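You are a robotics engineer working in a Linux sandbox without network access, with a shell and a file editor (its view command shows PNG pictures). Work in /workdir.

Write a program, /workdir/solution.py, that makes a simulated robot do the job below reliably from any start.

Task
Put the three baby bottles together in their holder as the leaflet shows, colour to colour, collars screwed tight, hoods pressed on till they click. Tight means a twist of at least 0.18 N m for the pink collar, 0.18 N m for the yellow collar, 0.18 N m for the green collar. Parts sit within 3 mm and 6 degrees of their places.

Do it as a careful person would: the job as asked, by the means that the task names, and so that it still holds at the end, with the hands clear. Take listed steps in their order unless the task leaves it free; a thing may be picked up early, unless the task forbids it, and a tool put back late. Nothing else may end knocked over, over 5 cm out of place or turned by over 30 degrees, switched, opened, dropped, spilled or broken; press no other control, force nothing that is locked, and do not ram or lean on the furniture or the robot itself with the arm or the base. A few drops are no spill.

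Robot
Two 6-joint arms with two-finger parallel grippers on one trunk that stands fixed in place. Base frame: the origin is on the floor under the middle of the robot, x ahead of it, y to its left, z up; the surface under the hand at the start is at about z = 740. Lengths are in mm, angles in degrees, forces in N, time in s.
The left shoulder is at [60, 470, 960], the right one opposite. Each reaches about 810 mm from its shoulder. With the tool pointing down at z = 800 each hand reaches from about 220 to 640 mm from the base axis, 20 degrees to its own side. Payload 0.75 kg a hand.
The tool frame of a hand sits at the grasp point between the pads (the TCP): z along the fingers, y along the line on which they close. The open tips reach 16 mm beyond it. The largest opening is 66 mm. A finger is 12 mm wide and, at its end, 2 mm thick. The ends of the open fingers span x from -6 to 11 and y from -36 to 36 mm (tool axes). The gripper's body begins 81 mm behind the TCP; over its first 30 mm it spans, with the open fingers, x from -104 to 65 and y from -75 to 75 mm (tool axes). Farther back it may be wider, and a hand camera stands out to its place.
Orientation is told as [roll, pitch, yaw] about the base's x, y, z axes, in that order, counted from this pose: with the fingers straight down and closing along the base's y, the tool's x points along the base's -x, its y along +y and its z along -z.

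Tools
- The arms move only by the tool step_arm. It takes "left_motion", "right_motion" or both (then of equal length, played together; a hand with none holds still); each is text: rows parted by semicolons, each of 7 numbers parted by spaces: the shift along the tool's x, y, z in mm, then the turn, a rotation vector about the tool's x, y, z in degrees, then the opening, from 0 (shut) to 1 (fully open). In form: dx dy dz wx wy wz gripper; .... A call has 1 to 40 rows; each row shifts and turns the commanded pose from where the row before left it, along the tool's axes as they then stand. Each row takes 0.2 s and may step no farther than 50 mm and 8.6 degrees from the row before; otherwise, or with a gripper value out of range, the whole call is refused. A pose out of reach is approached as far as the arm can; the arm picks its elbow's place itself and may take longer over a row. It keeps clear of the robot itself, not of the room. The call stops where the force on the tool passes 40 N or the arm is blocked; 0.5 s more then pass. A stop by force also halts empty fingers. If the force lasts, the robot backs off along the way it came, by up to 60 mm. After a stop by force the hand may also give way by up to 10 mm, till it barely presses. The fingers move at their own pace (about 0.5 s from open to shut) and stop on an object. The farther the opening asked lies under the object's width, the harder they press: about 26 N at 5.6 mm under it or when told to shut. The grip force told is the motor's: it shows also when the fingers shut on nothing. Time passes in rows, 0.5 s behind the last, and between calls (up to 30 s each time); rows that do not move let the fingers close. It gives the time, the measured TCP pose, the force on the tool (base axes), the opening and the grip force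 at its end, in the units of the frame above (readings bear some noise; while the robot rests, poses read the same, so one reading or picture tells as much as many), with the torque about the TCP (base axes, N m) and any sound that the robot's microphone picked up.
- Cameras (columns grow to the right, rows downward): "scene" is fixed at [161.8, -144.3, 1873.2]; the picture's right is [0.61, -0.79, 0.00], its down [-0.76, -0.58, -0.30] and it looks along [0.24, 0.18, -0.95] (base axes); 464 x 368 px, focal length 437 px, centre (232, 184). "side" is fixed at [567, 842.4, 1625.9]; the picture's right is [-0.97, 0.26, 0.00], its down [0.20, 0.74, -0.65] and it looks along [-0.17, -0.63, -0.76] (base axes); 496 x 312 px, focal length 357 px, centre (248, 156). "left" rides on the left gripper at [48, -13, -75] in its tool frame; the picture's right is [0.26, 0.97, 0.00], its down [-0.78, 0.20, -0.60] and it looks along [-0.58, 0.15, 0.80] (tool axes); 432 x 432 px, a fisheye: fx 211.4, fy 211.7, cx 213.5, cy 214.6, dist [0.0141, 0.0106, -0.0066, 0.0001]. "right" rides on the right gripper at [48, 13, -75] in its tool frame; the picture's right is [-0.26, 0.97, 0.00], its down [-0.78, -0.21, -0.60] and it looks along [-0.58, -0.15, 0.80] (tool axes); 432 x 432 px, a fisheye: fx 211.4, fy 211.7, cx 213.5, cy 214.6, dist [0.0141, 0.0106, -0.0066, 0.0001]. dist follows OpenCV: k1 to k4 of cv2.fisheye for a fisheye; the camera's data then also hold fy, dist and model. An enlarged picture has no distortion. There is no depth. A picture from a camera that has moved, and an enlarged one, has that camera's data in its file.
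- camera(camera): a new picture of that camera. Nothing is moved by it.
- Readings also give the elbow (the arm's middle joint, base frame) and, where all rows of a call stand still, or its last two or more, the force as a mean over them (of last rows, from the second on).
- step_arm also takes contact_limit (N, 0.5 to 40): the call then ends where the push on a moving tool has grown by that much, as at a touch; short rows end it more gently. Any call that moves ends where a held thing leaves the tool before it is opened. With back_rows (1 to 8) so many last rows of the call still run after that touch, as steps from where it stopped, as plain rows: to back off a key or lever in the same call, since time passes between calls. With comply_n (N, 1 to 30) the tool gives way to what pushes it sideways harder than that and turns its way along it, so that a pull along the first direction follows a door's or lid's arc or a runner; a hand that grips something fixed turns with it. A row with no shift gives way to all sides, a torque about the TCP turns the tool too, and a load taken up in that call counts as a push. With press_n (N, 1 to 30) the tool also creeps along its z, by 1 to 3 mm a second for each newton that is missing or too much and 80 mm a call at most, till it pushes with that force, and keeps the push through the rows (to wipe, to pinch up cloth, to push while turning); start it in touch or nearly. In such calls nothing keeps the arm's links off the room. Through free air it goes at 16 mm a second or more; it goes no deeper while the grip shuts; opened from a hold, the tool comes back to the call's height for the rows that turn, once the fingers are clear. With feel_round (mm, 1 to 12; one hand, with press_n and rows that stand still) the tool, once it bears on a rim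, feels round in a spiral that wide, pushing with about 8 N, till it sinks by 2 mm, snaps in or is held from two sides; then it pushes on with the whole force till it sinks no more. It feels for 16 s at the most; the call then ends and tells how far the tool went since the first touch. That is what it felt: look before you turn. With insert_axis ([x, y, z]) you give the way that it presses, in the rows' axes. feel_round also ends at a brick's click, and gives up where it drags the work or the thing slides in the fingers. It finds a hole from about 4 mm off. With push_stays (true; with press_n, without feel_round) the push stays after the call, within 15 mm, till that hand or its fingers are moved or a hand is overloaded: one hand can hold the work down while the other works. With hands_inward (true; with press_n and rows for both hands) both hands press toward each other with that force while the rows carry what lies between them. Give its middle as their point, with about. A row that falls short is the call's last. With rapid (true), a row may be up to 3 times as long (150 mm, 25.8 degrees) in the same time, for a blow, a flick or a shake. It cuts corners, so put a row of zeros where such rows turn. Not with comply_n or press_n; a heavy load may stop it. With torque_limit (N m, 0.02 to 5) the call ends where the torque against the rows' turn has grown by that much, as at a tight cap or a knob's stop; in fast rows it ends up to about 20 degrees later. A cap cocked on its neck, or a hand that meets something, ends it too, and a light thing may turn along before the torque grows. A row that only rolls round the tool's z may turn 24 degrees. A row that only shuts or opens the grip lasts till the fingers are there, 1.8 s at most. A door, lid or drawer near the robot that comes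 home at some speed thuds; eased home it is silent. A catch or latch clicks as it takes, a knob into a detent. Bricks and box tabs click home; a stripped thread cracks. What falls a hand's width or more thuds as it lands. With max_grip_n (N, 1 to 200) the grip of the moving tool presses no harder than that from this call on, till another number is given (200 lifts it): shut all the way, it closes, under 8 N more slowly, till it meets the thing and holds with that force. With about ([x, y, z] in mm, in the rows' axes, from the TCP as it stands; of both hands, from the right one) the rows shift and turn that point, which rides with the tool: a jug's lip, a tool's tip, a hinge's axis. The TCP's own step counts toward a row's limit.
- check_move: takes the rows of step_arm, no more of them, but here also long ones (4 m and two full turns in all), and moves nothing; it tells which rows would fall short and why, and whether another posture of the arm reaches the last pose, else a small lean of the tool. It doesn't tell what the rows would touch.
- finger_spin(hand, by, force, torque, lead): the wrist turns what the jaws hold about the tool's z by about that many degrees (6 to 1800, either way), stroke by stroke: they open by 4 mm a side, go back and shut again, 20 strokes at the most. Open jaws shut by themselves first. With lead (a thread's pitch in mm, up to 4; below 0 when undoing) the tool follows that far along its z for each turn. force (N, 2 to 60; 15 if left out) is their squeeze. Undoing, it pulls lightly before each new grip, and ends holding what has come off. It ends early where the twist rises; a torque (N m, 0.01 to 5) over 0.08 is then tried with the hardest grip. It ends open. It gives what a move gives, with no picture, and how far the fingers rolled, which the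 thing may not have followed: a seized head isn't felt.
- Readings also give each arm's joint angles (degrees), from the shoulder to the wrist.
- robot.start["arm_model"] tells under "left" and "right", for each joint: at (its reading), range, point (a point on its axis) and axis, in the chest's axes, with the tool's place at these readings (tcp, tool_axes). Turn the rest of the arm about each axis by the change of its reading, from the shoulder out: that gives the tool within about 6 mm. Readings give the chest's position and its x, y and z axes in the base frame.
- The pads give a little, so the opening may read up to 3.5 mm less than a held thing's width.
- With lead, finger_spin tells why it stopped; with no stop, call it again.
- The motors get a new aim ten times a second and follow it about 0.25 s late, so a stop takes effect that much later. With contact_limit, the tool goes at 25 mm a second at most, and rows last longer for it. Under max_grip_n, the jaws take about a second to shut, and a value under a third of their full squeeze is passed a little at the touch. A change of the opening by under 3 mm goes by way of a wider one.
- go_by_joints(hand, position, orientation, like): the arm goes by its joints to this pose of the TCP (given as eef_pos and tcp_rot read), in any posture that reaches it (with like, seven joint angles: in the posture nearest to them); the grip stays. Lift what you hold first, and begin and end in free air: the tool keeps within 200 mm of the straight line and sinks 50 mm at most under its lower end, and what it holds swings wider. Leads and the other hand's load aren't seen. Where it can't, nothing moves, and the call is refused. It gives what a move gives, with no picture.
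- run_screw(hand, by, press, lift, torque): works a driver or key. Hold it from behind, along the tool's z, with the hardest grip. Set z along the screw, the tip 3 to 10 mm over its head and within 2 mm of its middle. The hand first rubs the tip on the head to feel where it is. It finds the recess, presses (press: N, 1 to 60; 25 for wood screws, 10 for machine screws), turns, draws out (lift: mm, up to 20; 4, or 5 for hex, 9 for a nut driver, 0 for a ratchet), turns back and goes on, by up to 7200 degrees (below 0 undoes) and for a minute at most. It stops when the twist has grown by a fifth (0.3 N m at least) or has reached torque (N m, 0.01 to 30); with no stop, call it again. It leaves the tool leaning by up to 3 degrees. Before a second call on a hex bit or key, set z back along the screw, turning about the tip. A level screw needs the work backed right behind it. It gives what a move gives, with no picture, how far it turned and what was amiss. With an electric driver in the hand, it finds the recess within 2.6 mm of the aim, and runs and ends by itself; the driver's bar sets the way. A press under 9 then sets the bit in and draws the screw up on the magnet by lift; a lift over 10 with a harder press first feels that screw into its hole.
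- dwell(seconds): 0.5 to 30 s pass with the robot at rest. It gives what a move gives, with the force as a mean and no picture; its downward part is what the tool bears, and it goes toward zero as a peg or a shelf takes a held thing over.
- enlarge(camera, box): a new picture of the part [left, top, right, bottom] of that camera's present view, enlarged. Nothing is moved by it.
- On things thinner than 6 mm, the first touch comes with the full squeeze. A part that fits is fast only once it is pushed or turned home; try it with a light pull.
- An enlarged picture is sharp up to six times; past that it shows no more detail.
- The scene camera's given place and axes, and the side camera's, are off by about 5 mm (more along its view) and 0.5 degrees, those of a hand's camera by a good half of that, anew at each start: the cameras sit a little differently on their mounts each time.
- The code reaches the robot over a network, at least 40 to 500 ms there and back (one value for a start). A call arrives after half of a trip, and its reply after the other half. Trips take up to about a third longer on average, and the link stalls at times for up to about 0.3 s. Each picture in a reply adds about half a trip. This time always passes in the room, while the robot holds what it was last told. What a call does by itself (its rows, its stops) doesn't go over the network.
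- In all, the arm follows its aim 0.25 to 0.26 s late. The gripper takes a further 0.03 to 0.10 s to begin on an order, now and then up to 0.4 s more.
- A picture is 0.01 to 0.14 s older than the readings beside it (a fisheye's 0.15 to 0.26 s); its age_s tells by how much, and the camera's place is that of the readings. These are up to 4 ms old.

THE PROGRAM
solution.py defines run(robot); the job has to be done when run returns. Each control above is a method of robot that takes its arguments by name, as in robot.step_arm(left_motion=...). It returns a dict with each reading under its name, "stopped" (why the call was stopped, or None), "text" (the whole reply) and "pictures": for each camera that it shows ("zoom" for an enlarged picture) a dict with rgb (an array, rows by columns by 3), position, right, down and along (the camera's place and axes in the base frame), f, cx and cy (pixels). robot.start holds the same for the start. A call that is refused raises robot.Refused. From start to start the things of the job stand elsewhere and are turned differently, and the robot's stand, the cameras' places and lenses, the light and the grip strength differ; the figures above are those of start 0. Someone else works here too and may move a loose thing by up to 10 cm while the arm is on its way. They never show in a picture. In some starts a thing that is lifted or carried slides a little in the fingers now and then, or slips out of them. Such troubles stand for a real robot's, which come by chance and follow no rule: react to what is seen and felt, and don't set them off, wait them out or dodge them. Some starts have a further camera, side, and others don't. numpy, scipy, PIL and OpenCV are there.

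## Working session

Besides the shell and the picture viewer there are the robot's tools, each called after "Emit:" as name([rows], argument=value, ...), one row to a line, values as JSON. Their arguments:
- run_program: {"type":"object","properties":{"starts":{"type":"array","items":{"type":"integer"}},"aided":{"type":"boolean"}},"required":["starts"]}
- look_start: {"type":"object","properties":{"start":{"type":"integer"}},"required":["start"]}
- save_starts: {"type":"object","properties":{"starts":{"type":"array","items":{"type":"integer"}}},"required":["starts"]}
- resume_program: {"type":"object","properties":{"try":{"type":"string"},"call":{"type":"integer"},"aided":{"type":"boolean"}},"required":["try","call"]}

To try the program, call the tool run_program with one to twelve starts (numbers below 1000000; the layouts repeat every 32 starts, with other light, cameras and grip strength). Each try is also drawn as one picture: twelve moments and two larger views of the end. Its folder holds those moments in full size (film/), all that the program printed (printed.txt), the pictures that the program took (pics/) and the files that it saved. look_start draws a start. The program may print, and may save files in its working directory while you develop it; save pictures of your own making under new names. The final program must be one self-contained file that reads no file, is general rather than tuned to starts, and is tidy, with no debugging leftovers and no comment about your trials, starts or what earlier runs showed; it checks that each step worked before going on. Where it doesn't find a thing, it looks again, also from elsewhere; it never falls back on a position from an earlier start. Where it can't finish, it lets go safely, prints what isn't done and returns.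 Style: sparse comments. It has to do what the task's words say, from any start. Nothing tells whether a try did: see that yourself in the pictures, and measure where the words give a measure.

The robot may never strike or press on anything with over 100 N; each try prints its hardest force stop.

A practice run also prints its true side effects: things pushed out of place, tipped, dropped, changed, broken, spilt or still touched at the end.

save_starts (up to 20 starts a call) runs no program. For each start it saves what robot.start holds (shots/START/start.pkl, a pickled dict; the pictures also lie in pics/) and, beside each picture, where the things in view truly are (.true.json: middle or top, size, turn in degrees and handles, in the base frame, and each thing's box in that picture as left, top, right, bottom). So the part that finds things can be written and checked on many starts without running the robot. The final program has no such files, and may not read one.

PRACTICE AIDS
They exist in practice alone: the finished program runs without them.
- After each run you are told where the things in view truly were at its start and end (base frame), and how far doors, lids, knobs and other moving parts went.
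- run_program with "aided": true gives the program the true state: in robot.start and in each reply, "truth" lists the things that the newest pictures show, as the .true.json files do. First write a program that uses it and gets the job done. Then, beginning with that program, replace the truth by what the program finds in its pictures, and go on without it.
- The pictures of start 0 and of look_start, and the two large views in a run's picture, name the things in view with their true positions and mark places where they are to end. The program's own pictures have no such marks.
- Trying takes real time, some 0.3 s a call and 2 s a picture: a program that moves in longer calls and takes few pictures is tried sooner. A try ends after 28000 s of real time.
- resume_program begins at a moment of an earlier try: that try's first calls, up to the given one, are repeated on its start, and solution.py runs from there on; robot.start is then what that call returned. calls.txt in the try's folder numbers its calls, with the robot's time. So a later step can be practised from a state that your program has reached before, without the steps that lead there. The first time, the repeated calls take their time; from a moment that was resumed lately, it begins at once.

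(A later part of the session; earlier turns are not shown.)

```bash
cd /workdir; cat src/d_world.py src/e_plan.py
```

```text
# ---------------------------------------------------------------- what stands where

class Part(Solid):
    """A solid whose place is part of the estimate; it is lost, loose, held or fitted."""

    def __init__(self, estimate, kind, colour=None):
        self.estimate, self.index = estimate, estimate.add(0, [1, 1, 1])
        super().__init__(kind, colour, np.zeros(3))
        self.state, self.votes = 'lost', np.zeros(3)

    @property
    def p(self):
        return self.estimate.x[self.index]

    @p.setter
    def p(self, value):
        self.estimate.x[self.index] = value

    def put(self, solid, sigma, state='loose'):
        self.R, self.state = solid.R, state
        self.estimate.reset(self.index, solid.p, sigma)

    def __str__(self):
        return ' '.join(filter(None, (self.colour, self.kind)))


class FixedCamera:
    def __init__(self, picture, estimate):
        view = View(picture)
        self.p, self.R = view.p, view.R
        self.index = estimate.add(0, [6, 6, 9, 0.5, 0.5, 0.5])

    def camera(self, k):
        return self.p + k[:3], turn(k[3:]) @ self.R, np.eye(6)

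    def doubt(self):
        return 0.5


def cell_of(X):
    return tuple(np.clip((X[..., k] - AREA[0, 0, k]) / CELL + 0.5, 0, AREA.shape[k] - 1).astype(int) for k in (0, 1))


def widened(height, radius):
    return cv2.dilate(height, (disc(radius) > 0).astype(np.uint8))


class Clutter:
    """Unknown things on the table: the columns in front of which most pictures show no bare wood."""
    LEVELS = np.array([5, 16, 35, 55, 70, 100, 150, 220, 330])

    def __init__(self):
        self.points = AREA[::2, ::2] + UP * (TABLE + self.LEVELS[:-1, None, None, None])
        self.covered, self.seen = np.zeros((2, *self.points.shape[:3]), np.float32)

    def add(self, view, known):
        bare = likeness(cv2.blur(view.rgb, (3, 3)), 'wood')
        free = ((view.blind == 0) & ~silhouette(view, known, 2)).astype(np.float32)
        for k, points in enumerate(self.points):
            uv = view.project(points)
            weight = sample(free, uv) * view.sees(uv) * ramp(view.pixel_size(points), 3.5, 1.5)
            self.covered[k] += weight * (1 - sample(bare, uv))
            self.seen[k] += weight

    def height(self):
        filled = [cv2.morphologyEx(cv2.medianBlur(level.astype(np.uint8), 3), cv2.MORPH_CLOSE, np.ones((7, 7), np.uint8))
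                  for level in self.covered > 0.75 * self.seen + 0.05]
        count = np.cumprod(filled, 0).sum(0)
        height = (TABLE + self.LEVELS[count] * (count > 0)).astype(np.float32)
        return cv2.resize(height, AREA.shape[1::-1], interpolation=cv2.INTER_NEAREST)


class Ground:
    """Heights of all that stands on the table, for a hand that comes from above."""

    def __init__(self, solids, clutter):
        height = np.full(AREA.shape[:2], TABLE, np.float32)
        for solid in solids:
            X = solid.skin()
            np.maximum.at(height, cell_of(X), X[:, 2])
        self.tight, self.near, self.wide = (widened(height, radius) for radius in (2.5, 8, 22))
        self.clutter, self.near_clutter = clutter, widened(clutter, 12)

    @staticmethod
    def depth(height, X):
        """How far the lowest of each set of points lies under the heights."""
        return (height[cell_of(X)] - X[..., 2]).max(-1)

    def cost(self, X):
        tight, near, wide, clutter, near_clutter = (
            self.depth(height, X) for height in (self.tight, self.near, self.wide, self.clutter, self.near_clutter))
        return (100 * ramp(tight, -1.5, 2) + 4 * ramp(near, -2, 6) + ramp(wide, -2, 15)
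                + 12 * ramp(clutter, 0, 30) + 3 * ramp(near_clutter, 0, 15))


class World:
    def __init__(self, robot):
        self.robot, self.estimate, self.clutter = robot, Filter(), Clutter()
        self.arms = [Arm(robot, side, self.estimate) for side in ('left', 'right')]
        self.scene = FixedCamera(robot.start['pictures']['scene'], self.estimate)
        self.stacks = [[Part(self.estimate, 'ring', colour)] for colour in COLOURS]
        self.parts = [stack[0] for stack in self.stacks]
        self.parts += [Part(self.estimate, kind, colour if kind in ('collar', 'hood') else None)
                       for kind in ORDER for colour in COLOURS]

    def having(self, *states):
        return [part for part in self.parts if part.state in states]

    def standing(self):
        return self.having('loose', 'fitted')

    def ground(self, without=()):
        return Ground([part for part in self.standing() if part not in without], self.clutter.height())

    def loosen(self, parts, together, each=0.0):
        """Admit that these parts may have been pushed sideways."""
        if parts:
            level = np.eye(3)[:2]
            ways = np.vstack([np.tile(level * together, len(parts)), block_diag(*[level * each] * len(parts))])
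            self.estimate.loosen(np.concatenate([part.index for part in parts]), ways)

    def place_view(self, view, source):
        view.p, view.R, _ = source.camera(self.estimate.x[source.index])

    def find_fingers(self, arm, view):
        """Calibrate the camera's place on the gripper by the fingertips in its picture."""
        estimate, index = self.estimate, arm.index[14:20]
        before, information = estimate.x.copy(), np.linalg.inv(estimate.P)
        for reach in (14, 10, 7, 5, 3, 2, 2):
            self.place_view(view, arm)
            p, R = arm.pose()
            rows = (finger_edges(arm.width).reshape(-1, 3) @ R.T).reshape(-1, 9) + np.r_[p, np.zeros(6)]
            X, uv, n = view.contour(rows)
            offset, strength, slope = view.edges(X, uv, n, 'black', reach)
            J = np.zeros((len(X), len(before)))
            J[:, index] = -np.c_[slope @ R, np.radians(np.cross(X - view.p, slope)) @ R]
            x, H, misfit = robust_step(J, offset, strength * 0.5, information, information @ (before - estimate.x), reach)
            estimate.x += x
        support = np.mean(strength * (np.abs(misfit) < 1.2))
        note('fingers', arm.side, round(support, 2), np.round(estimate.x[index], 2))  #DBG
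        if support > 0.55:
            estimate.P = np.linalg.inv(H)
        else:
            estimate.x[:] = before
        return support > 0.55

    def rough_turn(self, view, parts):
        """The turn of the camera that best lays the coloured parts over their colours."""
        spots = {'ring': (31, 37), 'collar': (19, 24), 'hood': (15, 35), 'vent': (13, 62)}
        best = np.zeros(3)
        around = heading(np.arange(0, 360, 45))
        marks = [(part.tint, part.p + (around * spots[part.kind][0] + UP * spots[part.kind][1]) @ part.R.T)
                 for part in parts if part.kind in spots]
        maps = {tint: cv2.GaussianBlur(likeness(view.rgb, tint), (0, 0), 2) for tint, _ in marks}
        for step, count in ((1.5, 6), (0.5, 3)):
            turns = best + step * np.array(list(itertools.product(range(-count, count + 1), repeat=3)))
            back, score = turn(-turns), -0.01 * norm(turns) ** 2
            for tint, X in marks:
                uv = view.project(np.einsum('kij,nj->kni', back, X - view.p) + view.p).astype(np.float32)
                score = score + cv2.remap(maps[tint], uv[..., 0].copy(), uv[..., 1].copy(), cv2.INTER_LINEAR).sum(1)
            best = turns[np.argmax(score)]
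        return best

    def adjust(self, view, source, parts, others, reaches, first_turn):
        """Fit the estimate to the parts' edges in one picture; gives the information and each part's support."""
        estimate, size = self.estimate, len(self.estimate.x)
        before = estimate.x.copy()
        information = np.zeros((size + 6 + len(parts),) * 2)
        information[:size, :size] = np.linalg.inv(estimate.P)
        extra = np.arange(size, len(information))
        play = CAMERA_PLAY if isinstance(source, Arm) else CAMERA_PLAY / 4
        information[extra, extra] = 1 / np.r_[play, np.full(len(parts), 0.3)] ** 2
        wobble = np.r_[np.zeros(3), first_turn]
        for reach in reaches:
            eye, R, ways = source.camera(estimate.x[source.index])
            view.p, view.R = eye + wobble[:3], turn(wobble[3:]) @ R
            blocks, owners = [], []
            for i, part in enumerate(parts):
                X, uv, n = view.outline(part, others)
                if len(X) >= 12:
                    offset, strength, slope = view.edges(X, uv, n, part.tint, reach)
                    J = np.zeros((len(X), len(information)))
                    J[:, size:size + 6] = -np.c_[slope, np.radians(np.cross(X - view.p, slope))]
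                    J[:, source.index] = J[:, size:size + 6] @ ways
                    J[:, part.index], J[:, size + 6 + i] = slope, 1
                    blocks.append(np.c_[J, offset, strength, strength * point_weight(len(X))])
                    owners += [i] * len(X)
            if not blocks:
                return None, {}
            rows, owners = np.vstack(blocks), np.array(owners)
            pull = information @ np.r_[before - estimate.x, -wobble, np.zeros(len(parts))]
            x, H, misfit = robust_step(rows[:, :-3], rows[:, -3], rows[:, -1], information, pull, reach)
            estimate.x += x[:size]
            wobble += x[size:size + 6]
        eye, R, _ = source.camera(estimate.x[source.index])
        view.p, view.R = eye + wobble[:3], turn(wobble[3:]) @ R
        on_edge = rows[:, -2] * (np.abs(misfit) < 1.2)
        return H, {parts[i]: on_edge[owners == i].mean() for i in set(owners)}

    def observe(self, view, source, hiding=()):
        """Update the estimate from one picture, and note in it how well it bears out each part."""
        estimate, doubt = self.estimate, source.doubt()
        self.place_view(view, source)
        others = self.standing() + list(hiding)
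        parts = [part for part in self.standing() if view.pixel_size(part.middle) < 3.6]
        first_turn = self.rough_turn(view, parts) if doubt > 1.2 else np.zeros(3)
        reaches = (9, 7, 5, 3, 2, 2) if doubt > 0.4 else (6, 4, 2, 2)
        before, view.placed, view.support = estimate.x.copy(), doubt < 0.6, {}
        for _ in range(3):
            H, support = self.adjust(view, source, parts, others, reaches, first_turn)
            view.support.update(support)
            parts = [part for part in support if support[part] > 0.4]
            if len(parts) == len(support) and len(parts) >= (4 if doubt > 1.2 else 1):
                estimate.P, view.placed = np.linalg.inv(H)[:len(before), :len(before)], True
                break
            estimate.x[:] = before
        else:
            self.place_view(view, source)
        note('seen', round(doubt, 2), view.placed, ' '.join('%s%s:%d' % ((k.colour or ' ')[0], k.kind[0], v * 100) for k, v in view.support.items()))  #DBG

    def in_plain_view(self, view, part, hiding):
        if view.pixel_size(part.middle) > 1.5:
            return False
        whole = part.shape.outline((view.p - part.p) @ part.R, max(1.2, 2.5 * view.pixel_size(part.middle)))
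        return len(view.outline(part, self.standing() + hiding)[0]) > 0.6 * len(whole)

    def search(self, view, source, hiding=(), fallen=False, least=0.42):
        """Look for the lost parts in a picture."""
        lost = [part for part in self.having('lost') if part.kind != 'ring']
        found = find_parts(view, [(part.kind, part.colour) for part in lost], self.standing() + list(hiding), fallen, least)
        for solid in found:
            part = min((part for part in self.having('lost') if (part.kind, part.colour) == (solid.kind, solid.colour)),
                       key=lambda part: norm(part.p - solid.p))
            part.put(solid, [12, 12, 3 if fallen else 0.8])
            part.votes = np.zeros(3)
            note('found', part, part.p, round(part.lean))  #DBG
        if found:
            self.observe(view, source, hiding)

    def digest(self, view, source, hiding):
        self.observe(view, source, hiding)
        if not view.placed:
            return
        for part in self.having('loose'):
            if view.support.get(part, 1) < 0.3 and self.in_plain_view(view, part, hiding):
                note('lost', part, part.p)  #DBG
                part.state = 'lost'
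        self.search(view, source, hiding)
        self.clutter.add(view, self.standing() + hiding)
        for part in self.having('loose'):
            if part.kind == 'bottle' and view.support.get(part, 0) > 0.4:
                part.votes += band_votes(view, part, self.standing() + hiding)

    def find_held(self, arm, view):
        """See how the held part lies in the fingers; it may have slid."""
        options = dict(pivot=GRIPS[arm.held.kind].height, frame=arm.pose()[1])
        firm, support = fit([view], arm.load(), [], [1, 0.5, 1], [0.7, 1, 0.7], (5, 3, 2, 2), **options)
        slid, better = fit([view], arm.load(), [], [6, 0.7, 6], [1.5, 8, 1.5], (16, 12, 8, 5, 3, 2, 2), **options)
        note('held %.2f %.2f' % (support, better), firm.p - arm.load().p, turn_of(align(arm.load().axis, firm.axis)), slid.p - firm.p, turn_of(align(firm.axis, slid.axis)))  #DBG
        if max(support, better) > 0.3:
            arm.set_hold(slid if better > support + 0.05 else firm)
        return arm.load()

    def look(self, arm):
        view = View(self.robot.camera(camera=arm.side)['pictures'][arm.side])
        arm.knows_fingers = arm.knows_fingers or (not arm.held and self.find_fingers(arm, view))
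        self.place_view(view, arm)
        arm.cover(view)
        self.digest(view, arm, [self.find_held(arm, view)] if arm.held else [])
        sketch(view, self.standing() + ([arm.load()] if arm.held else []), arm.side)  #DBG
        return view

    def look_from_above(self):
        """Take in the whole table with the scene camera."""
        whole = self.robot.camera(camera='scene')['pictures']['scene']
        rows, columns = (np.linspace(0, size, TILES + 1).astype(int).tolist() for size in whole['rgb'].shape[:2])
        boxes = [[columns[j], rows[i], columns[j + 1], rows[i + 1]] for i in range(TILES) for j in range(TILES)]
        view = View(stitch(whole, [self.robot.enlarge(camera='scene', box=box)['pictures']['zoom'] for box in boxes]))
        self.observe(view, self.scene)
        self.follow_holder(view, self.scene)
        for part in self.having('loose'):
            if view.support.get(part, 1) < 0.3:
                part.state = 'lost'
        self.search(view, self.scene, least=0.35)
        self.search(view, self.scene, fallen=True, least=0.35)
        sketch(view, self.standing(), 'scene', 1)  #DBG
        return view

    def follow_holder(self, view, source):
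        """Find the holder if it isn't where it was thought to be, and take its bottles along."""
        if all(stack[0].state == 'fitted' and view.support.get(stack[0], 1) > 0.3 for stack in self.stacks):
            return
        for stack, ring in zip(self.stacks, find_holder(view, self.having('loose'))):
            shift = (ring.p - stack[0].p) * [1, 1, 0]
            for part in stack:
                part.put(ring if part is stack[0] else part.at(part.p + shift), [1, 1, 0.4], 'fitted')
            self.loosen(stack, 12)
        self.observe(view, source)


# ---------------------------------------------------------------- planning

TILTS = np.array([0, 6, 12, 18, 24, 30, 37, 45, 53, 62, -25, -37, -45, -53, -62])
HEADINGS = np.arange(0, 360, 12)
IMPOSSIBLE = 60.0
Move = namedtuple('Move', 'cost arm tilt spot')


def tool(tilt, way):
    """The tool's turn with the fingers leaning by tilt toward the heading way, the camera behind them."""
    return rot_z(way) @ rot_y(-np.asarray(tilt, float)) @ DOWN


def pad(kind):
    """The point of the tool that goes to a part's grip."""
    return np.array([TIP_X, 0, TIP_Z - GRIPS[kind].depth])


def opening(kind):
    return min(OPEN, 2 * GRIPS[kind].radius + 18)


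def grip_point(solid):
    return solid.p + solid.axis * GRIPS[solid.kind].height


def strain(arm, p, R):
    """How awkward poses are for the arm."""
    q = arm.joints_for(p, R)
    margin = np.minimum(q - JOINT_LO, JOINT_HI - q).min(-1)
    return (100 * (margin < 1) + 3 * ramp(margin, 14, 1) ** 2 + (q[..., 3] / 50) ** 2 + 0.6 * (q[..., 5] / 120) ** 2
            + (angle(R[..., 2], -UP) / 24) ** 2)


def grasps(arm, solid, ground, lift):
    """Tool turns for holding solid, by tilt and heading, and their costs; the hand must be free to rise by lift."""
    frame = solid.R
    if solid.lean > 20:
        frame = rot_z(bearing(solid.axis)) @ rot_y(solid.lean)
    R = frame @ tool(TILTS[:, None], HEADINGS)
    p = grip_point(solid) - R @ pad(solid.kind)
    cost = np.maximum(strain(arm, p, R), strain(arm, p + UP * lift, R)) + 1.5 * (TILTS[:, None] < 0)
    cost += 100 * (np.abs(R[..., 2, 1]) > 0.1 + np.sin(np.radians(solid.lean)) * (solid.lean < 20))
    fit_for = cost < IMPOSSIBLE
    cost[fit_for] += ground.cost(p[fit_for, None] + hand_points(opening(solid.kind)) @ np.swapaxes(R[fit_for], -1, -2))
    return R, cost


def approach_height(solid):
    """How far over its grasp the hand stands clear of a part."""
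    return max(solid.skin(3)[:, 2].max() + 18, TABLE + 60) - grip_point(solid)[2] + GRIPS[solid.kind].depth


def seated(part, stack):
    """The part as it is to sit on the stack."""
    return Solid(part.kind, part.colour, np.r_[centre_of(stack), TABLE + SEATS[part.kind].height])


def centre_of(stack):
    return np.mean([part.p[:2] for part in stack[{1: 0, 2: 1, 3: 1, 4: 1, 5: 4}[len(stack)]:]], 0)


def column(world, p):
    return [part for part in world.standing() if norm(part.p[:2] - p[:2]) < 15]


class Planner:
    """Chooses arms and tilts; a part keeps its tilt in the hand, so taking and putting it share one."""

    def __init__(self, world):
        self.world, self.known = world, {}

    def by_tilt(self, solid, lift, without):
        ground = self.world.ground(without)
        return np.array([grasps(arm, solid, ground, lift)[1].min(1) for arm in self.world.arms])

    def taking(self, part):
        if part not in self.known:
            self.known[part] = self.by_tilt(part, 15, [part] + column(self.world, part.p))
        return self.known[part]

    def putting(self, part, stack):
        key = part.kind, stack[0]
            self.known[key] = self.by_tilt(seated(part, stack), SEATS[part.kind].clear + 6, stack)

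    def best(self, cost, spot=None):
        side, tilt = np.unravel_index(cost.argmin(), cost.shape)
        return Move(cost[side, tilt], self.world.arms[side], tilt, spot)

    def direct(self, part, stack):
        return self.best(self.taking(part) + self.putting(part, stack))

    def spots(self, part):
        """Free places on the table, those nearest to both shoulders first, with the costs of holding the part there."""
        ground = self.world.ground([part])
        free = widened(np.maximum(ground.tight, ground.clutter), part.shape.radius + 22) < TABLE + 1
        places = AREA[::10, ::10][free[::10, ::10] & (AREA[::10, ::10, 0] > 270)] + UP * TABLE
        far = np.max([norm(places - arm.shoulder) for arm in self.world.arms], 0)
        for place in places[np.argsort(far)[:20]]:
            solid = Solid(part.kind, part.colour, place)
            yield solid, np.array([grasps(arm, solid, ground, 15)[1].min(1) for arm in self.world.arms])

    def next_move(self, part, stack):
        """The move onto the stack, or first to a place on the table from where that goes better."""
        move = self.direct(part, stack)
        detour = 12 if part.kind == 'vent' else 2.5
        if move.cost > self.taking(part).min() + self.putting(part, stack).min() + detour:
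            for solid, cost in self.spots(part):
                first = self.best(self.taking(part) + cost, solid)
                total = first.cost + (cost + self.putting(part, stack)).min() + detour
                if total < move.cost:
                    move = first._replace(cost=total)
        return move


def raised(arm, p, R, z):
    """The pose lifted to the height z, and leaning outward as far as the arm's reach then needs."""
    p = np.r_[p[:2], max(z, p[2])]
    across = heading(bearing(p - arm.shoulder) - 90)
    leans = turn(across * np.array([0, 4, 8, 12, 17, 22, 28, 35, 45, -10, -20])[:, None]) @ R
    margins = arm.margin(p, leans)
    return p, leans[np.argmax(np.minimum(margins, 4))]


def route(arm, p, R, ground):
    """Joint positions that lead up, over all that stands in between, and down to a pose."""
    start = arm.pose()
    points = hand_points(arm.width)
    if arm.held:
        points = np.vstack([points, (arm.load().skin(25) - start[0]) @ start[1]])
    for z in np.arange(min(start[0][2], p[2]), 1100, 15):
        first, last = raised(arm, *start, z), raised(arm, p, R, z)
        across = arm.swing(arm.joints_for(*first), arm.joints_for(*last))
        X = np.array([at + points @ turned.T for at, turned in map(arm.pose_at, across)])
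        if ground.depth(ground.wide, X).max() < -12 and X[..., 2].min() > TABLE + 75:
            break
    up = arm.line(*first) if norm(first[0] - start[0]) > 1 else []
    down = arm.line(p, R, start=last) if norm(last[0] - p) > 1 else []
    return up + across + down
```

```bash
cd /workdir; cat src/f_job.py
```

```text
# ---------------------------------------------------------------- the job

PARKED = {'left': np.array([85, -45, 135, 0, 85, 0.0]), 'right': np.array([-15, -45, 135, 0, 85, 0.0])}
OUTLOOKS = {'left': (((400, 200), 0, 0), ((380, 60), 15, 70), ((440, 380), 10, -70), ((380, 500), 0, 0)),
            'right': (((420, -150), 10, -70), ((360, -20), 15, 60), ((380, -200), 0, 0))}
THREAD_TURN, THREAD_PITCH, COLLAR_DROP = 546.0, 4.0, 6.0
TIGHT = 0.22


class Job:
    def __init__(self, robot):
        self.world = World(robot)
        self.out, self.tight, self.clicked = set(self.world.arms), set(), set()

    # getting about

    def park(self, arm):
        if arm in self.out:
            arm.move(route(arm, *arm.pose_at(PARKED[arm.side]), self.world.ground()))
            self.out.remove(arm)

    def travel(self, arm, p, R):
        for other in self.world.arms:
            if other is not arm:
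                self.park(other)
        self.out.add(arm)
        arm.move(route(arm, p, R, self.world.ground()), rest=1)

    def withdraw(self, arm, height):
        """Straight up as far as the arm's reach allows, then leaning."""
        p, R = arm.pose()
        steps = np.arange(height, 0, -3)
        straight = steps[np.argmax(arm.margin(p + UP * steps[:, None], R) > 0.5)]
        path = arm.line(p + UP * straight, R, 12)
        if straight < height:
            path += arm.line(*raised(arm, p, R, p[2] + height), 12, (p + UP * straight, R))
        arm.move(path, rest=1)

    def look_at(self, point, tried):
        """Look at a point from a side that isn't among the tried headings."""
        R = tool(TILTS[:6, None], HEADINGS)
        p = point + UP * 95 - heading(HEADINGS) * 60
        seen = sum((20 * ramp(angle(heading(HEADINGS), heading(way)), 80, 0) for way in tried), 0)
        ground = self.world.ground()
        crowd = ground.cost(p[:, None] + hand_points(OPEN) @ np.swapaxes(R, -1, -2))
        cost = np.array([strain(arm, p, R) + seen + crowd for arm in self.world.arms])
        side, tilt, way = np.unravel_index(cost.argmin(), cost.shape)
        tried.append(HEADINGS[way])
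        self.travel(self.world.arms[side], p[way], R[tilt, way])
        return self.world.look(self.world.arms[side])

    # finding the parts

    def look_round(self, arm, shift=0.0):
        for (x, y), tilt, yaw in OUTLOOKS[arm.side]:
            p = np.array([x, y + shift, 950.0])
            self.travel(arm, p, tool(tilt, bearing(p - arm.shoulder)) @ rot_z(-yaw))
            yield self.world.look(arm)

    def survey(self, needed):
        """Find the needed parts: from above, then with the hand cameras, which this also calibrates."""
        world = self.world
        for attempt in range(3):
            for arm in world.arms:
                self.park(arm)
            above = world.look_from_above()
            for arm in world.arms[::-1]:
                if arm.doubt() > 0.6 or any(part.state == 'lost' for part in needed):
                    for view in self.look_round(arm, (0, 40, -40)[attempt]):
                        if view.placed and attempt:
                            world.follow_holder(view, arm)
                            world.search(view, arm, fallen=True, least=0.35)
            world.observe(above, world.scene)
            world.clutter.add(above, world.standing())
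            if all(arm.doubt() < 0.6 for arm in world.arms) and all(part.state != 'lost' for part in needed):
                return

    def tell_bottles_apart(self):
        """Give each loose bottle the colour of its band; gives the pairs of bottle and stack."""
        bottles = [part for part in self.world.having('loose') if part.kind == 'bottle']
        free = [i for i, stack in enumerate(self.world.stacks) if len(stack) == 1]
        tried = {bottle: [] for bottle in bottles}
        for _ in range(3 * len(bottles)):
            bottle = min(bottles, key=lambda part: np.diff(np.sort(part.votes))[-1] + 0.2 * len(tried[part]))
            if np.diff(np.sort(bottle.votes))[-1] > 0.5 or bottle.state != 'loose':
                break
            self.look_at(bottle.p + bottle.axis * 80, tried[bottle])
        order = max(itertools.permutations(free, len(bottles)),
                    key=lambda order: sum(bottle.votes[i] for bottle, i in zip(bottles, order)))
        return [(bottle, self.world.stacks[i]) for bottle, i in zip(bottles, order)]

    # taking and putting

    def confirm(self, arm, part):
        """Look at a part that is about to be gripped."""
        world = self.world
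        view = world.look(arm)
        solid, support = fit([view], part, world.standing(), 5, 6 * (part.lean > 2), (14, 10, 7, 5, 3, 2, 2))
        note('confirm %.2f %.2f' % (view.support.get(part, 0), support), solid.p - part.p, round(solid.lean))  #DBG
        if support > max(0.45, view.support.get(part, 0) + (0.1 if part.lean < 2 else -0.05)):
            part.put(solid, [1, 1, 1], 'fitted' if part.state == 'fitted' else 'loose')
        elif view.support.get(part, 0) < 0.4:
            part.state = 'lost' if part.state == 'loose' else part.state
            raise Trouble("the %s isn't where it was" % part)

    def take(self, arm, part, tilt):
        world, kind = self.world, part.kind
        turns, cost = grasps(arm, part, world.ground([part] + column(world, part.p)), 15)
        way, planned, above = cost[tilt].argmin(), part.at(part.p), approach_height(part)
        note('TAKE', part, part.p, round(part.lean), arm.side, 'tilt', TILTS[tilt], 'way', HEADINGS[way], 'cost %.1f' % cost[tilt, way])  #DBG

        def grasp():
            R = align(planned.axis, part.axis) @ turns[tilt, way]
            return grip_point(part) - R @ pad(kind), R

        p, R = grasp()
        arm.grip = 1.0
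        self.travel(arm, *raised(arm, p, R, p[2] + above))
        self.confirm(arm, part)
        if norm(part.middle - planned.middle) > 15:
            raise Changed('the %s has moved' % part)
        arm.grip = opening(kind) / OPEN
        p, R = grasp()
        self.descend(arm, p, R, above)
        arm.settle(p, R, pad(kind), 1.0)
        self.confirm(arm, part)
        arm.settle(*grasp(), pad(kind), 1.0)
        p, R = arm.pose()
        if norm(p - grasp()[0]) > 3.5:
            raise Trouble('the hand did not get down to the %s' % part)
        arm.set_grip(0)
        p, R = arm.pose()
        note('grip', arm.width, R.T @ (grip_point(part) - p) - pad(kind), truth_near(part.p, 25))  #DBG
        if not -5 < arm.width - 2 * GRIPS[kind].radius < 2:
            raise Trouble('the grip on the %s is wrong' % part)
        arm.held, part.state = part, 'held'
        arm.set_hold(part.at(part.p + R[:, 1] * (R[:, 1] @ (p - grip_point(part)))))
        self.withdraw(arm, 15 + (self.rise_off(part) if part.p[2] > TABLE + 5 else 0))

    def rise_off(self, part):
        stacked = any(norm(stack[0].p[:2] - part.p[:2]) < 20 for stack in self.world.stacks)
        return SEATS[part.kind].clear if stacked else 0

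    def descend(self, arm, p, R, height):
        """Come down onto a pose from over it."""
        over = raised(arm, p, R, p[2] + height)
        path = arm.line(*over, 8) if norm(over[0] - arm.pose()[0]) > 1.5 else []
        arm.move(path + arm.line(p, R, 9, over))

    def put(self, arm, stack, spot):
        """Lower the held part onto its stack, or onto a spot on the table, and let go."""
        world, part = self.world, arm.held
        seat = Seat(0, 4, 8, 3) if spot else SEATS[part.kind]
        goal = (lambda: spot) if spot else (lambda: seated(part, stack))
        turns, cost = grasps(arm, goal(), world.ground([] if spot else stack), seat.clear + 6)
        tilt = np.argmax(turns[:, 0, 2] @ arm.hold[1][:, 2])
        turned = turns[tilt, cost[tilt].argmin()]
        note('PUT', part, goal().p, 'tilt', TILTS[tilt], 'way', HEADINGS[cost[tilt].argmin()], 'cost %.1f' % cost[tilt].min())  #DBG

        def pose(lift):
            R = align(turned @ arm.hold[1][:, 2], UP) @ turned
            return goal().p + UP * lift - R @ arm.hold[0], R

        def height():
            return arm.load().p[2] - goal().p[2]

        self.travel(arm, *pose(seat.clear + 6))
        view = world.look(arm)
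        if not spot and max(view.support.get(below, 0) for below in stack[-2:]) < 0.4:
            raise Trouble("the %s isn't where it was" % stack[-1])
        if spot and any(not apart(spot, other) for other in world.standing()):
            raise Trouble('the place for the %s is taken' % part)
        if norm((pose(0)[0] - arm.pose()[0])[:2]) > 3:
            arm.move(arm.line(*pose(seat.clear + 6), 6))
        for miss in np.array([(0, 0, 0), (0, 0, 0), (1.5, 0, 0), (-1.5, 0, 0), (0, 1.5, 0), (0, -1.5, 0)]):
            arm.move(arm.line(*pose(seat.entry + 3), 8))
            if not spot:
                mouth = arm.hold[0] + arm.hold[1][:, 2] * 42 * (part.kind == 'vent')
                arm.settle(*pose(seat.entry + 3), mouth, 1.5)
                world.look(arm)
                p, R = pose(seat.entry + 3)
                arm.settle(p + miss, R, mouth, 1.2 if part.kind == 'vent' else 0.6)
            arm.heard = ''
            for lift in (seat.entry - 7, 0) if seat.entry > 10 else (0,):
                arm.follow(arm.shifted(UP * (lift - height()), 3), push=0)
                if height() > lift + 4.5:
                    break
            else:
                arm.press(seat.push)
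            note('down', arm.load().p - goal().p, arm.force, arm.heard)  #DBG
            if height() < 2.8:
                break
            arm.press(0)
            world.loosen(stack[1:], 1.0)
        else:
            raise Trouble('the %s would not go down' % part)
        arm.press(0)
        placed = arm.load()
        self.let_go(arm, opening(part.kind))
        part.put(Solid(part.kind, part.colour, np.r_[placed.p[:2], goal().p[2]]), [1.2, 1.2, 0.7], 'loose' if spot else 'fitted')
        if not spot:
            world.loosen(stack[1:], 1.0, 0.3)
            world.loosen([each[0] for each in world.stacks], 0.5, 0.1)
            stack.append(part)
        self.withdraw(arm, approach_height(part))

    def let_go(self, arm, width=OPEN):
        arm.held = None
        arm.set_grip(width)

    def inspect(self, arm, stack):
        """See that the top part of a stack sits straight in its place; else count it as loose again."""
        world, part, tried = self.world, stack[-1], []
        views = [world.look(arm)]
        while True:
            goal = seated(part, stack[:-1])
            solid, support = fit(views, part, world.standing(), [2, 2, 1.5], 0.7 if part.kind == 'hood' else 3, (10, 6, 4, 2, 2))
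            off = solid.middle - goal.middle + UP * COLLAR_DROP * (part in self.tight)
            note('inspect', part, '%.2f' % support, off, '%.1f' % solid.lean, truth_near(part.p, 25))  #DBG
            if support > 0.45 and solid.lean < 4.5 and norm(off[:2]) < 3 and abs(off[2]) < 3:
                return
            if len(views) == 3:
                break
            views.append(self.look_at(part.middle + UP * 10, tried))
        stack.pop()
        self.tight.discard(part)
        part.put(solid, [2, 2, 2], 'loose' if support > 0.45 else 'lost')
        raise Trouble("the %s doesn't sit right" % part)

    # screwing

    def plan_stroke(self, stack, tips, span):
        """Arm, tilt and run of headings for turning the collar clockwise by up to span degrees."""
        ground, ways = self.world.ground(stack), np.arange(0, -720, -6)
        R = tool(TILTS[:7, None], ways)
        p = tips - R @ [TIP_X, 0, TIP_Z]
        crowd = np.tile(ground.cost(p[:, :60, None] + hand_points(OPEN) @ np.swapaxes(R[:, :60], -1, -2)), 2)
        options = []
        for arm in self.world.arms:
            q = arm.joints_for(p, R)
            margin = np.minimum(arm.margin(p, R), arm.margin(p + UP * 12, R))
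            fine = (margin > 2) & (crowd < 14) & (np.abs(q[..., 3]) < 60)
            cost = strain(arm, p, R) + crowd
            for tilt, first in zip(*np.nonzero(fine[:, :60])):
                steps = np.argmin(np.r_[fine[tilt, first:first + int(span / 6) + 2], False]) - 1
                if steps > 1:
                    worth = min(steps * 6, span) / (6 + cost[tilt, first:first + steps + 1].mean())
                    options.append((worth, arm, TILTS[tilt], ways[first], min(steps * 6, span)))
        if not options:
            raise Trouble('no hand can turn the %s' % stack[-1])
        return max(options, key=lambda option: option[0])[1:]

    def grip_collar(self, stack, over_foot, span):
        """Grip the collar with the fingertips that far over its foot; gives the arm and the degrees it can turn."""
        world, collar = self.world, stack[-1]
        arm, tilt, way, span = self.plan_stroke(stack, collar.p + UP * over_foot, span)
        tip = np.array([TIP_X if tilt else 1.5, 0, TIP_Z])
        R = tool(tilt, way)
        note('STROKE', collar, collar.p, arm.side, 'tilt', tilt, 'way', way, 'span', span)  #DBG

        def pose():
            return collar.p + UP * (over_foot + 5 * np.sin(np.radians(tilt))) - R @ tip, R

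        p0, R0 = arm.pose()
        if norm(p0 - pose()[0]) < 25 and arm.grip == 1 and self.is_clear(arm, pose()[0], R, stack):
            arm.move(self.round_about(arm, *pose(), tip), rest=1)
        else:
            arm.grip = 1.0
            self.travel(arm, *raised(arm, *pose(), TABLE + 185))
            self.confirm(arm, collar)
            self.descend(arm, *pose(), TABLE + 185 - pose()[0][2])
        self.confirm(arm, collar)
        arm.settle(*pose(), tip, 0.8)
        arm.set_grip(0)
        note('collar grip', arm.width, arm.pose()[0] - pose()[0], truth_near(collar.p, 25))  #DBG
        if not 41 < arm.width < 56:
            raise Trouble('the grip on the %s is wrong' % collar)
        return arm, span

    def round_about(self, arm, p, R, tip):
        """Joint positions that turn the open hand round the collar to a pose."""
        p0, R0 = arm.pose()
        tilts = angle(R0[:, 2], -UP), angle(R[:, 2], -UP)
        ways = np.array([bearing(R0[:, 1]), bearing(R[:, 1])]) - 90
        rolls = arm.q[5], arm.joints_for(p, R)[5]
        ways[1] += 360 * np.round((ways[0] - (rolls[1] - rolls[0]) - ways[1]) / 360)
        s = eased(int(max(abs(ways[1] - ways[0]), 1.5 * abs(tilts[1] - tilts[0])) / 6) + 3)
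        turns = tool(tilts[0] + s[:, 0] * (tilts[1] - tilts[0]), ways[0] + s[:, 0] * (ways[1] - ways[0]))
        return list(arm.joints_for((1 - s) * (p0 + R0 @ tip) + s * (p + R @ tip) - turns @ tip, turns))

    def is_clear(self, arm, p, R, stack):
        path = np.array(self.round_about(arm, p, R, np.array([TIP_X, 0, TIP_Z])))
        X = np.array([at + hand_points(OPEN) @ turned.T for at, turned in map(arm.pose_at, path)])
        return np.minimum(path - JOINT_LO, JOINT_HI - path).min() > 0.5 and self.world.ground(stack).cost(X).max() < 16

    def twist(self, arm, degrees, pace, torque):
        """Turn the gripped collar about its own axis, pressing on; gives the degrees turned and the reason of a stop."""
        p, R = arm.pose()
        centre = p + R @ [TIP_X if angle(R[:, 2], -UP) > 3 else 1.5, 0, TIP_Z]
        a = np.linspace(0, degrees, int(degrees / pace) + 2)[1:]
        path = arm.joints_for(centre + rot_z(-a) @ (p - centre) - UP * a[:, None] * THREAD_PITCH / 360, rot_z(-a) @ R)
        stopped = arm.follow(path, push=arm.push, rest=3, torque_limit=torque)
        turned = (bearing(R[:, 1]) - bearing(arm.pose()[1][:, 1]) + 20) % 360 - 20
        note('twist', degrees, 'turned %.0f' % turned, 'F', arm.force, 'T', np.round(arm.torque * 100), arm.pose()[0] + arm.pose()[1] @ R.T @ (centre - p) - centre, stopped and stopped[:60])  #DBG
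        return turned, stopped

    def unhand(self, arm, stack, turned):
        collar = stack[-1]
        arm.press(0)
        arm.set_grip(OPEN)
        collar.p = np.r_[collar.p[:2], max(collar.p[2] - turned * THREAD_PITCH / 360, TABLE + SEATS['collar'].height - COLLAR_DROP)]
        self.world.loosen(stack[1:], 1.0, 0.2)
        self.world.loosen([each[0] for each in self.world.stacks], 0.5, 0.1)

    def screw(self, stack):
        """Run the collar down and tighten it, pressing so that the bottle can't spin in its ring."""
        collar, left = stack[-1], THREAD_TURN - 10
        while left > 25:
            arm, span = self.grip_collar(stack, 5, min(left, 290))
            arm.press(16)
            turned, stopped = self.twist(arm, span, 8, 0.15)
            self.unhand(arm, stack, turned)
            left -= max(turned, 25)
        for _ in range(14):
            arm, span = self.grip_collar(stack, 18.5, 90)
            if not arm.press(22):
                arm.press(np.clip(22 + 31 - arm.force[2], 24, 38), 3)
            note('pressed', arm.push, arm.force, arm.width)  #DBG
            turned, stopped = self.twist(arm, span, 2.5, TIGHT)
            held_fast = 'torque' in stopped if stopped else abs(arm.torque[2]) > TIGHT - 0.01
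            self.unhand(arm, stack, turned)
            if held_fast:
                self.tight.add(collar)
                self.withdraw(arm, 42)
                return self.inspect(arm, stack)
        raise Trouble('the %s would not get tight' % collar)

    # the order of work

    def pairs(self, kind):
        """The loose parts of a kind with the stacks that they go on."""
        if kind == 'bottle':
            return self.tell_bottles_apart()
        parts = [part for part in self.world.having('loose') if part.kind == kind]
        stacks = [stack for stack in self.world.stacks if len(stack) == ORDER.index(kind) + 1]
        return [(part, stack) for part in parts for stack in stacks if part.colour in (None, stack[0].colour)]

    def choose(self, kind):
        """The next part, its stack and its move."""
        pairs, planner = self.pairs(kind), Planner(self.world)
        if not pairs:
            raise Trouble('found no %s' % kind)
        cost = {(part, stack[0]): min(planner.direct(part, stack).cost, planner.taking(part).min() + 20) for part, stack in pairs}
        count = min(len({key[k] for key in cost}) for k in (0, 1))
        chosen = min((some for some in itertools.combinations(cost, count) if all(len(set(keys)) == count for keys in zip(*some))),
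                     key=lambda some: sum(map(cost.get, some)))
        part, stack = min((pair for pair in pairs if (pair[0], pair[1][0]) in chosen), key=lambda pair: planner.taking(pair[0]).min())
        return part, stack, planner.next_move(part, stack)

    def step(self):
        """Do the next thing that the leaflet asks for; gives False when all is done."""
        stacks = self.world.stacks
        for stack in stacks:
            if len(stack) == 5 and stack[-1] not in self.tight:
                self.screw(stack)
                return True
        done = min(len(stack) for stack in stacks) - 1
        if done == len(ORDER):
            return False
        kind = ORDER[done]
        needed = [part for part in self.world.having('lost') if part.kind in ('ring', kind)]
        if needed:
            self.survey(needed)
        part, stack, move = self.choose(kind)
        if move.cost > IMPOSSIBLE:
            raise Trouble('no hand can bring the %s to its place' % part)
        self.take(move.arm, part, move.tilt)
        self.put(move.arm, stack, move.spot)
        if not move.spot:
            self.inspect(move.arm, stack)
        return True

    def recover(self):
        """Free the hands after a step has failed."""
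        for arm in self.out.copy():
            if arm.push:
                arm.press(0)
            if not arm.held:
                self.let_go(arm, max(arm.width + 14, 50))
            self.withdraw(arm, 60)
            if arm.held:
                planner = Planner(self.world)
                tilt = np.argmax(tool(TILTS, 0)[:, 2] @ arm.hold[1][:, 2])
                spot = min(planner.spots(arm.held), key=lambda option: option[1][self.world.arms.index(arm), tilt])[0]
                self.put(arm, None, spot)

    def run(self):
        self.survey(self.world.parts)
        for _ in range(70):
            try:
                if not self.step():
                    break
            except Changed as change:
                note('CHANGED', change)  #DBG
            except Trouble as trouble:
                print('Trying again: %s.' % trouble)
                note('TROUBLE', trouble)  #DBG
                raise  #DBG
                self.recover()
        for arm in self.world.arms:
            self.park(arm)
```

```bash
cd /workdir; cat dev/dbg.py dev/main_dbg.py dev/fake.py dev/replay.py dev/surv.py dev/tr.sh dev/lib.py; ls runs | tail -20
```

```text
import pickle, time
LOG = []
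_f = open('trace.txt', 'w')
np.set_printoptions(precision=1, suppress=True, linewidth=200)
def note(*a):
    print('[%d]' % Tap.n, *a, file=_f, flush=True)
class Tap:
    n = 0
    truth = None
    replay = None
    def __init__(self, robot):
        self._r = robot; self.start = robot.start; self.Refused = robot.Refused; self._old = []
        if Tap.replay:
            with open('/workdir/runs/%s/log.pkl' % Tap.replay[0], 'rb') as f:
                self._old = [pickle.load(f) for _ in range(Tap.replay[1] + 1)]
            self.start = self._old.pop(0)[2]
        Tap.truth = self.start.get('truth')
        self._log = open('log.pkl', 'wb'); pickle.dump(('start', {}, self.start), self._log)
    def __getattr__(self, name):
        def call(**k):
            if self._old:
                n0, k0, r = self._old.pop(0); assert n0 == name, (n0, name, Tap.n)
            else:
                r = getattr(self._r, name)(**k)
            Tap.n += 1
            if r.get('truth'): Tap.truth = r['truth']
            pickle.dump((name, k, r), self._log); self._log.flush()
            odd = [l for l in r['text'].split('\n') if not l.startswith(('t:', 'left_', 'right_', 'chest', 'left joints', 'right joints', 'taken', 'stops so far')) and 'it has an f' not in l]
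            if odd: note('  >>', name, ' | '.join(odd))
            return r
        return call
def true_solids(truth=None):
    out = []
    for t in truth or Tap.truth:
        n = t['name']; c = np.array(t['centre'], float); col = n.replace('-', ' ').split()[0]
        if 'holder' in n:
            out += [Solid('ring', col, c - [0, 0, 19] + heading(t['yaw']) * k * RING_PITCH) for col, k in (('pink', -1), ('yellow', 0), ('green', 1))]
            continue
        kind = ([k for k in SHAPES if k in n] or [None])[0]
        if kind is None or 'brush' in n or 'rack' in n: continue
        s = Solid(kind, col if col in COLOURS else None, c - UP * SHAPES[kind].height / 2); s.tilt = t['tilt']; s.yaw = t['yaw']; out.append(s)
    for s in out:
        if abs(s.p[2] - TABLE) < 0.8: s.p[2] = TABLE
    return out
def truth_near(p, r=45):
    return ' '.join('%s(%d %d %d y%d t%d)' % (t['name'].split()[-1][:3], *t['centre'][:2], t['foot_top_z'][0], t['yaw'], t['tilt']) for t in Tap.truth or [] if norm(np.array(t['centre'][:2]) - p[:2]) < r)
def sketch(view, solids, name, scale=2):
    if Tap.replay and Tap.n <= Tap.replay[1]: return
    im = cv2.resize((view.rgb[..., ::-1] ** 0.8 * 255).astype(np.uint8), None, fx=scale, fy=scale, interpolation=cv2.INTER_CUBIC)
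    b = cv2.resize(view.blind, None, fx=scale, fy=scale, interpolation=cv2.INTER_NEAREST)
    im[cv2.morphologyEx(b, cv2.MORPH_GRADIENT, np.ones((2, 2))) > 0] = (90, 0, 90)
    for s in solids:
        for u in view.outline(s, solids)[1]:
            cv2.circle(im, tuple(np.round((u + 0.5) * scale - 0.5).astype(int)), 1, (255, 255, 0) if s.kind != 'vent' else (0, 0, 255), -1)
    cv2.imwrite('v%04d_%s.jpg' % (Tap.n, name.replace(' ', '_')), im)


def run(robot):
    Job(Tap(robot)).run()
# kinematic stand-in for the robot: tests logic and planning only.  usage: fake.py layout...
exec(open('/workdir/dev/lib.py').read())
import time, traceback, json
sketch=lambda *a:None
RGB={'pink':(.85,.3,.5),'yellow':(.85,.68,.12),'green':(.2,.65,.28),'white':(.8,.78,.75),'blue':(.15,.42,.8),'amber':(.75,.45,.1)}
def render(view,solids,arm=None):
    h,w=view.blind.shape; im=np.zeros((h,w,3),np.uint8); im[:]=(95,55,33); polys=[]
    a=heading(np.arange(0,361,12))
    for s in solids:
        pr=s.shape.profile
        if s.kind=='bottle': pr=np.insert(pr,3,[(27,64),(27,73)],0)
        if ((s.middle-view.p)@view.R)[2]<5: continue
        for (r0,z0),(r1,z1) in zip(pr,np.roll(pr,-1,0)):
            if r0==r1==0: continue
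            A=s.p+(a*r0+UP*z0)@s.R.T; B=s.p+(a*r1+UP*z1)@s.R.T
            Q=np.stack([A[:-1],A[1:],B[1:],B[:-1]],1); n=unit((unit(a[:-1]+a[1:])*(z1-z0)-UP*(r1-r0))@s.R.T); c=Q.mean(1)
            col=np.array(RGB[s.colour if (s.kind=='bottle' and z0==64) else s.tint]); uv=np.round(view.project(Q).clip(-2e3,4e3)*16).astype(np.int32)
            sh=(0.72+0.28*n[:,2])*(0.2 if s.kind=='collar' and z1<=z0 and z0<24.9 and r0<22.5 else 1)
            for i in np.nonzero(np.sum(n*(view.p-c),1)>0)[0]: polys.append((norm(c[i]-view.p),uv[i],col*sh[i]*255))
    for s in solids:
        if s.kind=='collar' and s.lean<5 and s.p[2]<745: polys.append((1e5,np.round(view.project(s.p+a*24).clip(-2e3,4e3)*16).astype(np.int32),np.array([12.,8,5])))
    for d,uv,c in sorted(polys,key=lambda x:-x[0]): cv2.fillConvexPoly(im,uv,c.tolist(),cv2.LINE_8,4)
    if arm:
        p,R=arm.forward(arm.q)
        for side,pair in itertools.product((1,-1),zip(FINGER,FINGER[1:])):
            C=[(x,side*(arm.width/2+t),z) for z,lo,hi,th in pair for x in (lo+1,hi-1) for t in (0,th)]
            cv2.fillConvexPoly(im,cv2.convexHull(np.round(view.project(p+np.array(C)@R.T)).astype(np.int32)),(15,15,15))
    return cv2.GaussianBlur(im,(0,0),0.7)
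class Sim:
    Refused=Exception
    def __init__(s,n,event=None):
        s.start=pickle.load(open('/workdir/shots/%d/start.pkl'%n,'rb')); s.event=event
        tr=json.load(open([os.path.join(d,f) for d,_,fs in os.walk('/workdir/shots/%d'%n) for f in fs if f.endswith('scene.true.json')][0]))
        s.T=true_solids(TRUTHS[n])
        for t in s.T:
            if getattr(t,'tilt',0)>30: m=t.middle; t.R=rot_z(t.yaw)@rot_y(75); t.p=np.r_[m[:2],0]-t.axis*34; t.p[2]+=740-t.skin()[:,2].min()
        s.held={}; s.w={'left':66,'right':66}; s.rows=0; s.calls=0; s.pics=0; s.hits={}; s.grips=0
    def step_arm(s,torque_limit=None,**k):
        (key,text),=k.items(); side=key[:-7]; arm=s.job.world.arms[side=='right']; s.calls+=1
        rows=np.array([r.split() for r in text.split(';')],float); assert len(rows)<=40 and norm(rows[:,:3]).max()<50 and norm(rows[:,3:6]).max()<8.6,rows; s.rows+=len(rows)+4
        q0=arm.q; q=arm.planned; p0,R0=arm.forward(q0); p,R=arm.forward(q); g=rows[-1,6]; r={'stopped':None}
        if np.minimum(q-JOINT_LO,JOINT_HI-q).min()<-1.5: s.hits['limit']=q.round()
        if side in s.held:
            t,hp,hR=s.held[side]
            if torque_limit:
                t.turned=getattr(t,'turned',0)+(bearing(R0[:,1])-bearing(R[:,1])+20)%360-20; t.p[2]=851-min(t.turned,546)/91
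                if t.turned>546: r['stopped']='torque'
            elif not hasattr(t,'turned'): t.p,t.R=p+R@hp,R@hR
            if t.kind=='hood' and abs(t.p[2]-862.5)<2: r['heard']='snap'
            if s.event and s.event(s,t,side): pass
            elif g>0:
                del s.held[side]
                if not hasattr(t,'turned'):
                    t.R=np.eye(3); t.p[2]=740 if t.p[2]<746 else 740+SEATS[t.kind].height
        if g==0 and side not in s.held and s.w[side]>1:
            s.w[side]=0
            for t in s.T:
                if t.kind!='ring' and norm(grip_point(t)-p-R@pad(t.kind))<(16 if t.kind=='collar' else 5) and (t.kind!='collar' or not any(o.kind=='hood' and norm(o.p-t.p)<25 for o in s.T)):
                    s.held[side]=t,R.T@(t.p-p),R.T@t.R; s.w[side]=2*GRIPS[t.kind].radius-2.5; s.grips+=1
        elif g>0: s.w[side]=66*g
        r.update({side+'_eef_pos':p,side+'_tcp_rot':Rotation.from_matrix(R@DOWN).as_euler('xyz',degrees=True),side+'_width':s.w[side],side+'_contact_force':[0,0,arm.push or 0],side+'_torque':[0,0,0]})
        return r
    def camera(s,camera):
        s.pics+=1; pic=dict(s.start['pictures'][camera]); v=View(pic); arm=None
        if camera!='scene':
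            arm=s.job.world.arms[camera=='right']; v.p,v.R,_=arm.camera(np.zeros(20))
        else: s.big=dict(pic,rgb=np.zeros((1104,1392,3),np.uint8),f=3*pic['f'],cx=3*pic['cx'],cy=3*pic['cy']); s.big['rgb']=render(View(s.big),s.T)
        pic['rgb']=render(v,s.T,arm); s.last=pic['rgb']; return {'pictures':{camera:pic}}
    def enlarge(s,camera,box):
        l,t,r,b=[3*x for x in box]; return {'pictures':{'zoom':dict(s.big,rgb=s.big['rgb'][t:b,l:r],cx=s.big['cx']-l,cy=s.big['cy']-t)}}
TRUTHS={n:load('020_start%d'%n)[0][2]['truth'] for n in range(12)}
for n in range(12,16):
    T={}
    for d,_,fs in list(os.walk('/workdir/shots/%d'%n))+list(os.walk('/workdir/shots/%d'%(n+32))):
        for f in fs:
            if f.endswith('.true.json'):
                j=json.load(open(os.path.join(d,f)))
                for t in (j if isinstance(j,list) else j['things']): T[t['name'],round(t['centre'][0]/30),round(t['centre'][1]/30)]=t
    TRUTHS[n]=list(T.values())
def go(n,event=None):
    sim=Sim(n,event); job=sim.job=Job(sim); t0=time.process_time(); note('=====',n); global MOVES; MOVES=[]
    try: job.run()
    except Exception: print(''.join(traceback.format_exc().splitlines(True)[-7:])); cv2.imwrite('/tmp/last.png',sim.last[...,::-1])
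    print(n,len(sim.T),[len(s) for s in job.world.stacks],'calls',sim.calls,'pics',sim.pics,'sim %ds'%(sim.rows/5),'cpu %ds'%(time.process_time()-t0),sim.hits,' '.join(MOVES),flush=True)
_note=note
def note(*a):
    _note(*a)
    if a[0]=='TAKE': MOVES.append('%s%s%d'%(a[1].kind[0],a[4][0].upper(),a[6]))
    if a[0]=='STROKE': MOVES.append('(%s%d:%d)'%(a[3][0].upper(),a[5],a[9]))
if __name__=='__main__':
    for n in sys.argv[1:]: go(int(n))
# exec this; replay(run, n) runs the present src on the log's first n calls and gives the Job
exec(open('/workdir/dev/lib.py').read())
class End(BaseException): pass
class Log:
    Refused=Exception
    def __init__(s,L,n): s.start=L[0][2]; s.L=L[1:n+1]
    def __getattr__(s,name):
        def call(**k):
            if not s.L or s.L[0][0]!=name: raise End
            Tap.n+=1; r=s.L.pop(0)[2]; Tap.truth=r.get('truth') or Tap.truth; return r
        return call
_sketch=sketch; sketch=lambda *a:None
def replay(run,n):
    Tap.n=0; job=Job(Log(load(run),n))
    try: job.run()
    except End: pass
    print('replayed to',Tap.n); return job
def ground_picture(w):
    g=w.ground(); return np.dstack([g.clutter-740,(g.clutter-740)*3,(g.tight-740)*3]).clip(0,255)[::-1,::-1].astype(np.uint8)
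exec(open('/workdir/dev/lib.py').read())
import time
class Rep:
    def __init__(s,L): s.start=L[0][2]; s.q=[r for n,k,r in L if n in('camera','enlarge')]
    def camera(s,**k): return s.q.pop(0)
    enlarge=camera
sketch=lambda *a:None
ims=[]
for run in sys.argv[1:]:
    note(run)
    L=load(run); w=World(Rep(L)); T=true_solids(L[0][2]['truth']); t0=time.process_time()
    v0=w.look_from_above(); n0=len(w.standing()); t1=time.process_time(); ds=[]
    for n,k,r in L:
        if n=='step_arm':
            for a in w.arms: a.read(r)
        if n=='camera' and k['camera']!='scene':
            a=w.arms[k['camera']=='right']; v=w.look(a); ds.append('%.2f%s'%(a.doubt(),'' if v.placed else '!'))
    w.observe(v0,w.scene); w.clutter.add(v0,w.standing())
    err=[min(norm((p.middle-t.middle)[:2]) for t in T if t.kind==p.kind) for p in w.standing()]
    vs=[(min((t for t in T if t.kind=='bottle'),key=lambda t:norm(t.p-p.p)).colour[0],p.votes) for p in w.parts if p.kind=='bottle']
    print(run,n0,len(w.standing()),'err %.1f %.1f'%(np.mean(err),max(err)),*ds,' '.join('%s%s'%x for x in vs),'%.1fs %.1fs'%(t1-t0,time.process_time()-t1))
    g=w.ground(); ims.append(np.dstack([g.clutter-740,(g.clutter-740)*3,(g.tight-740)*3]).clip(0,255)[::-1,::-1].astype(np.uint8))
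while len(ims)%3: ims.append(ims[0]*0)
cv2.imwrite('/tmp/m.png',np.vstack([np.hstack(ims[i:i+3]) for i in range(0,len(ims),3)]))
#!/bin/bash
# tr.sh run [pattern]: condensed trace
grep -E "${2:-TAKE|PUT|STROKE|grip|down|inspect|twist|pressed|TROUBLE|CHANGED|lost|>>|held}" /workdir/runs/$1/trace.txt | sed -E 's/ +/ /g; s/\[ /[/g; s/ \]/]/g' | cut -c1-${3:-170}
import sys, pickle, os
os.chdir('/tmp')
src = ''.join(open('/workdir/src/' + f).read() for f in sorted(os.listdir('/workdir/src')) if f.endswith('.py'))
exec(src + open('/workdir/dev/dbg.py').read())
os.chdir('/workdir')
def load(run):
    L = []
    with open('/workdir/runs/%s/log.pkl' % run, 'rb') as f:
        try:
            while 1: L.append(pickle.load(f))
        except EOFError: pass
    return L
class Fake:
    def __init__(self, start): self.start = start
def first_mosaic(L):
    whole=[r['pictures']['scene'] for n,k,r in L if n=='camera' and k['camera']=='scene'][0]
    return View(stitch(whole,[r['pictures']['zoom'] for n,k,r in L if n=='enlarge'][:9]))
015_start3
016_start3
017_start3
018_start3
019_start3
020_start0
020_start1
020_start10
020_start11
020_start2
020_start3
020_start4
020_start5
020_start6
020_start7
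020_start8
020_start9
021_start3
022_start3
023_start3
```

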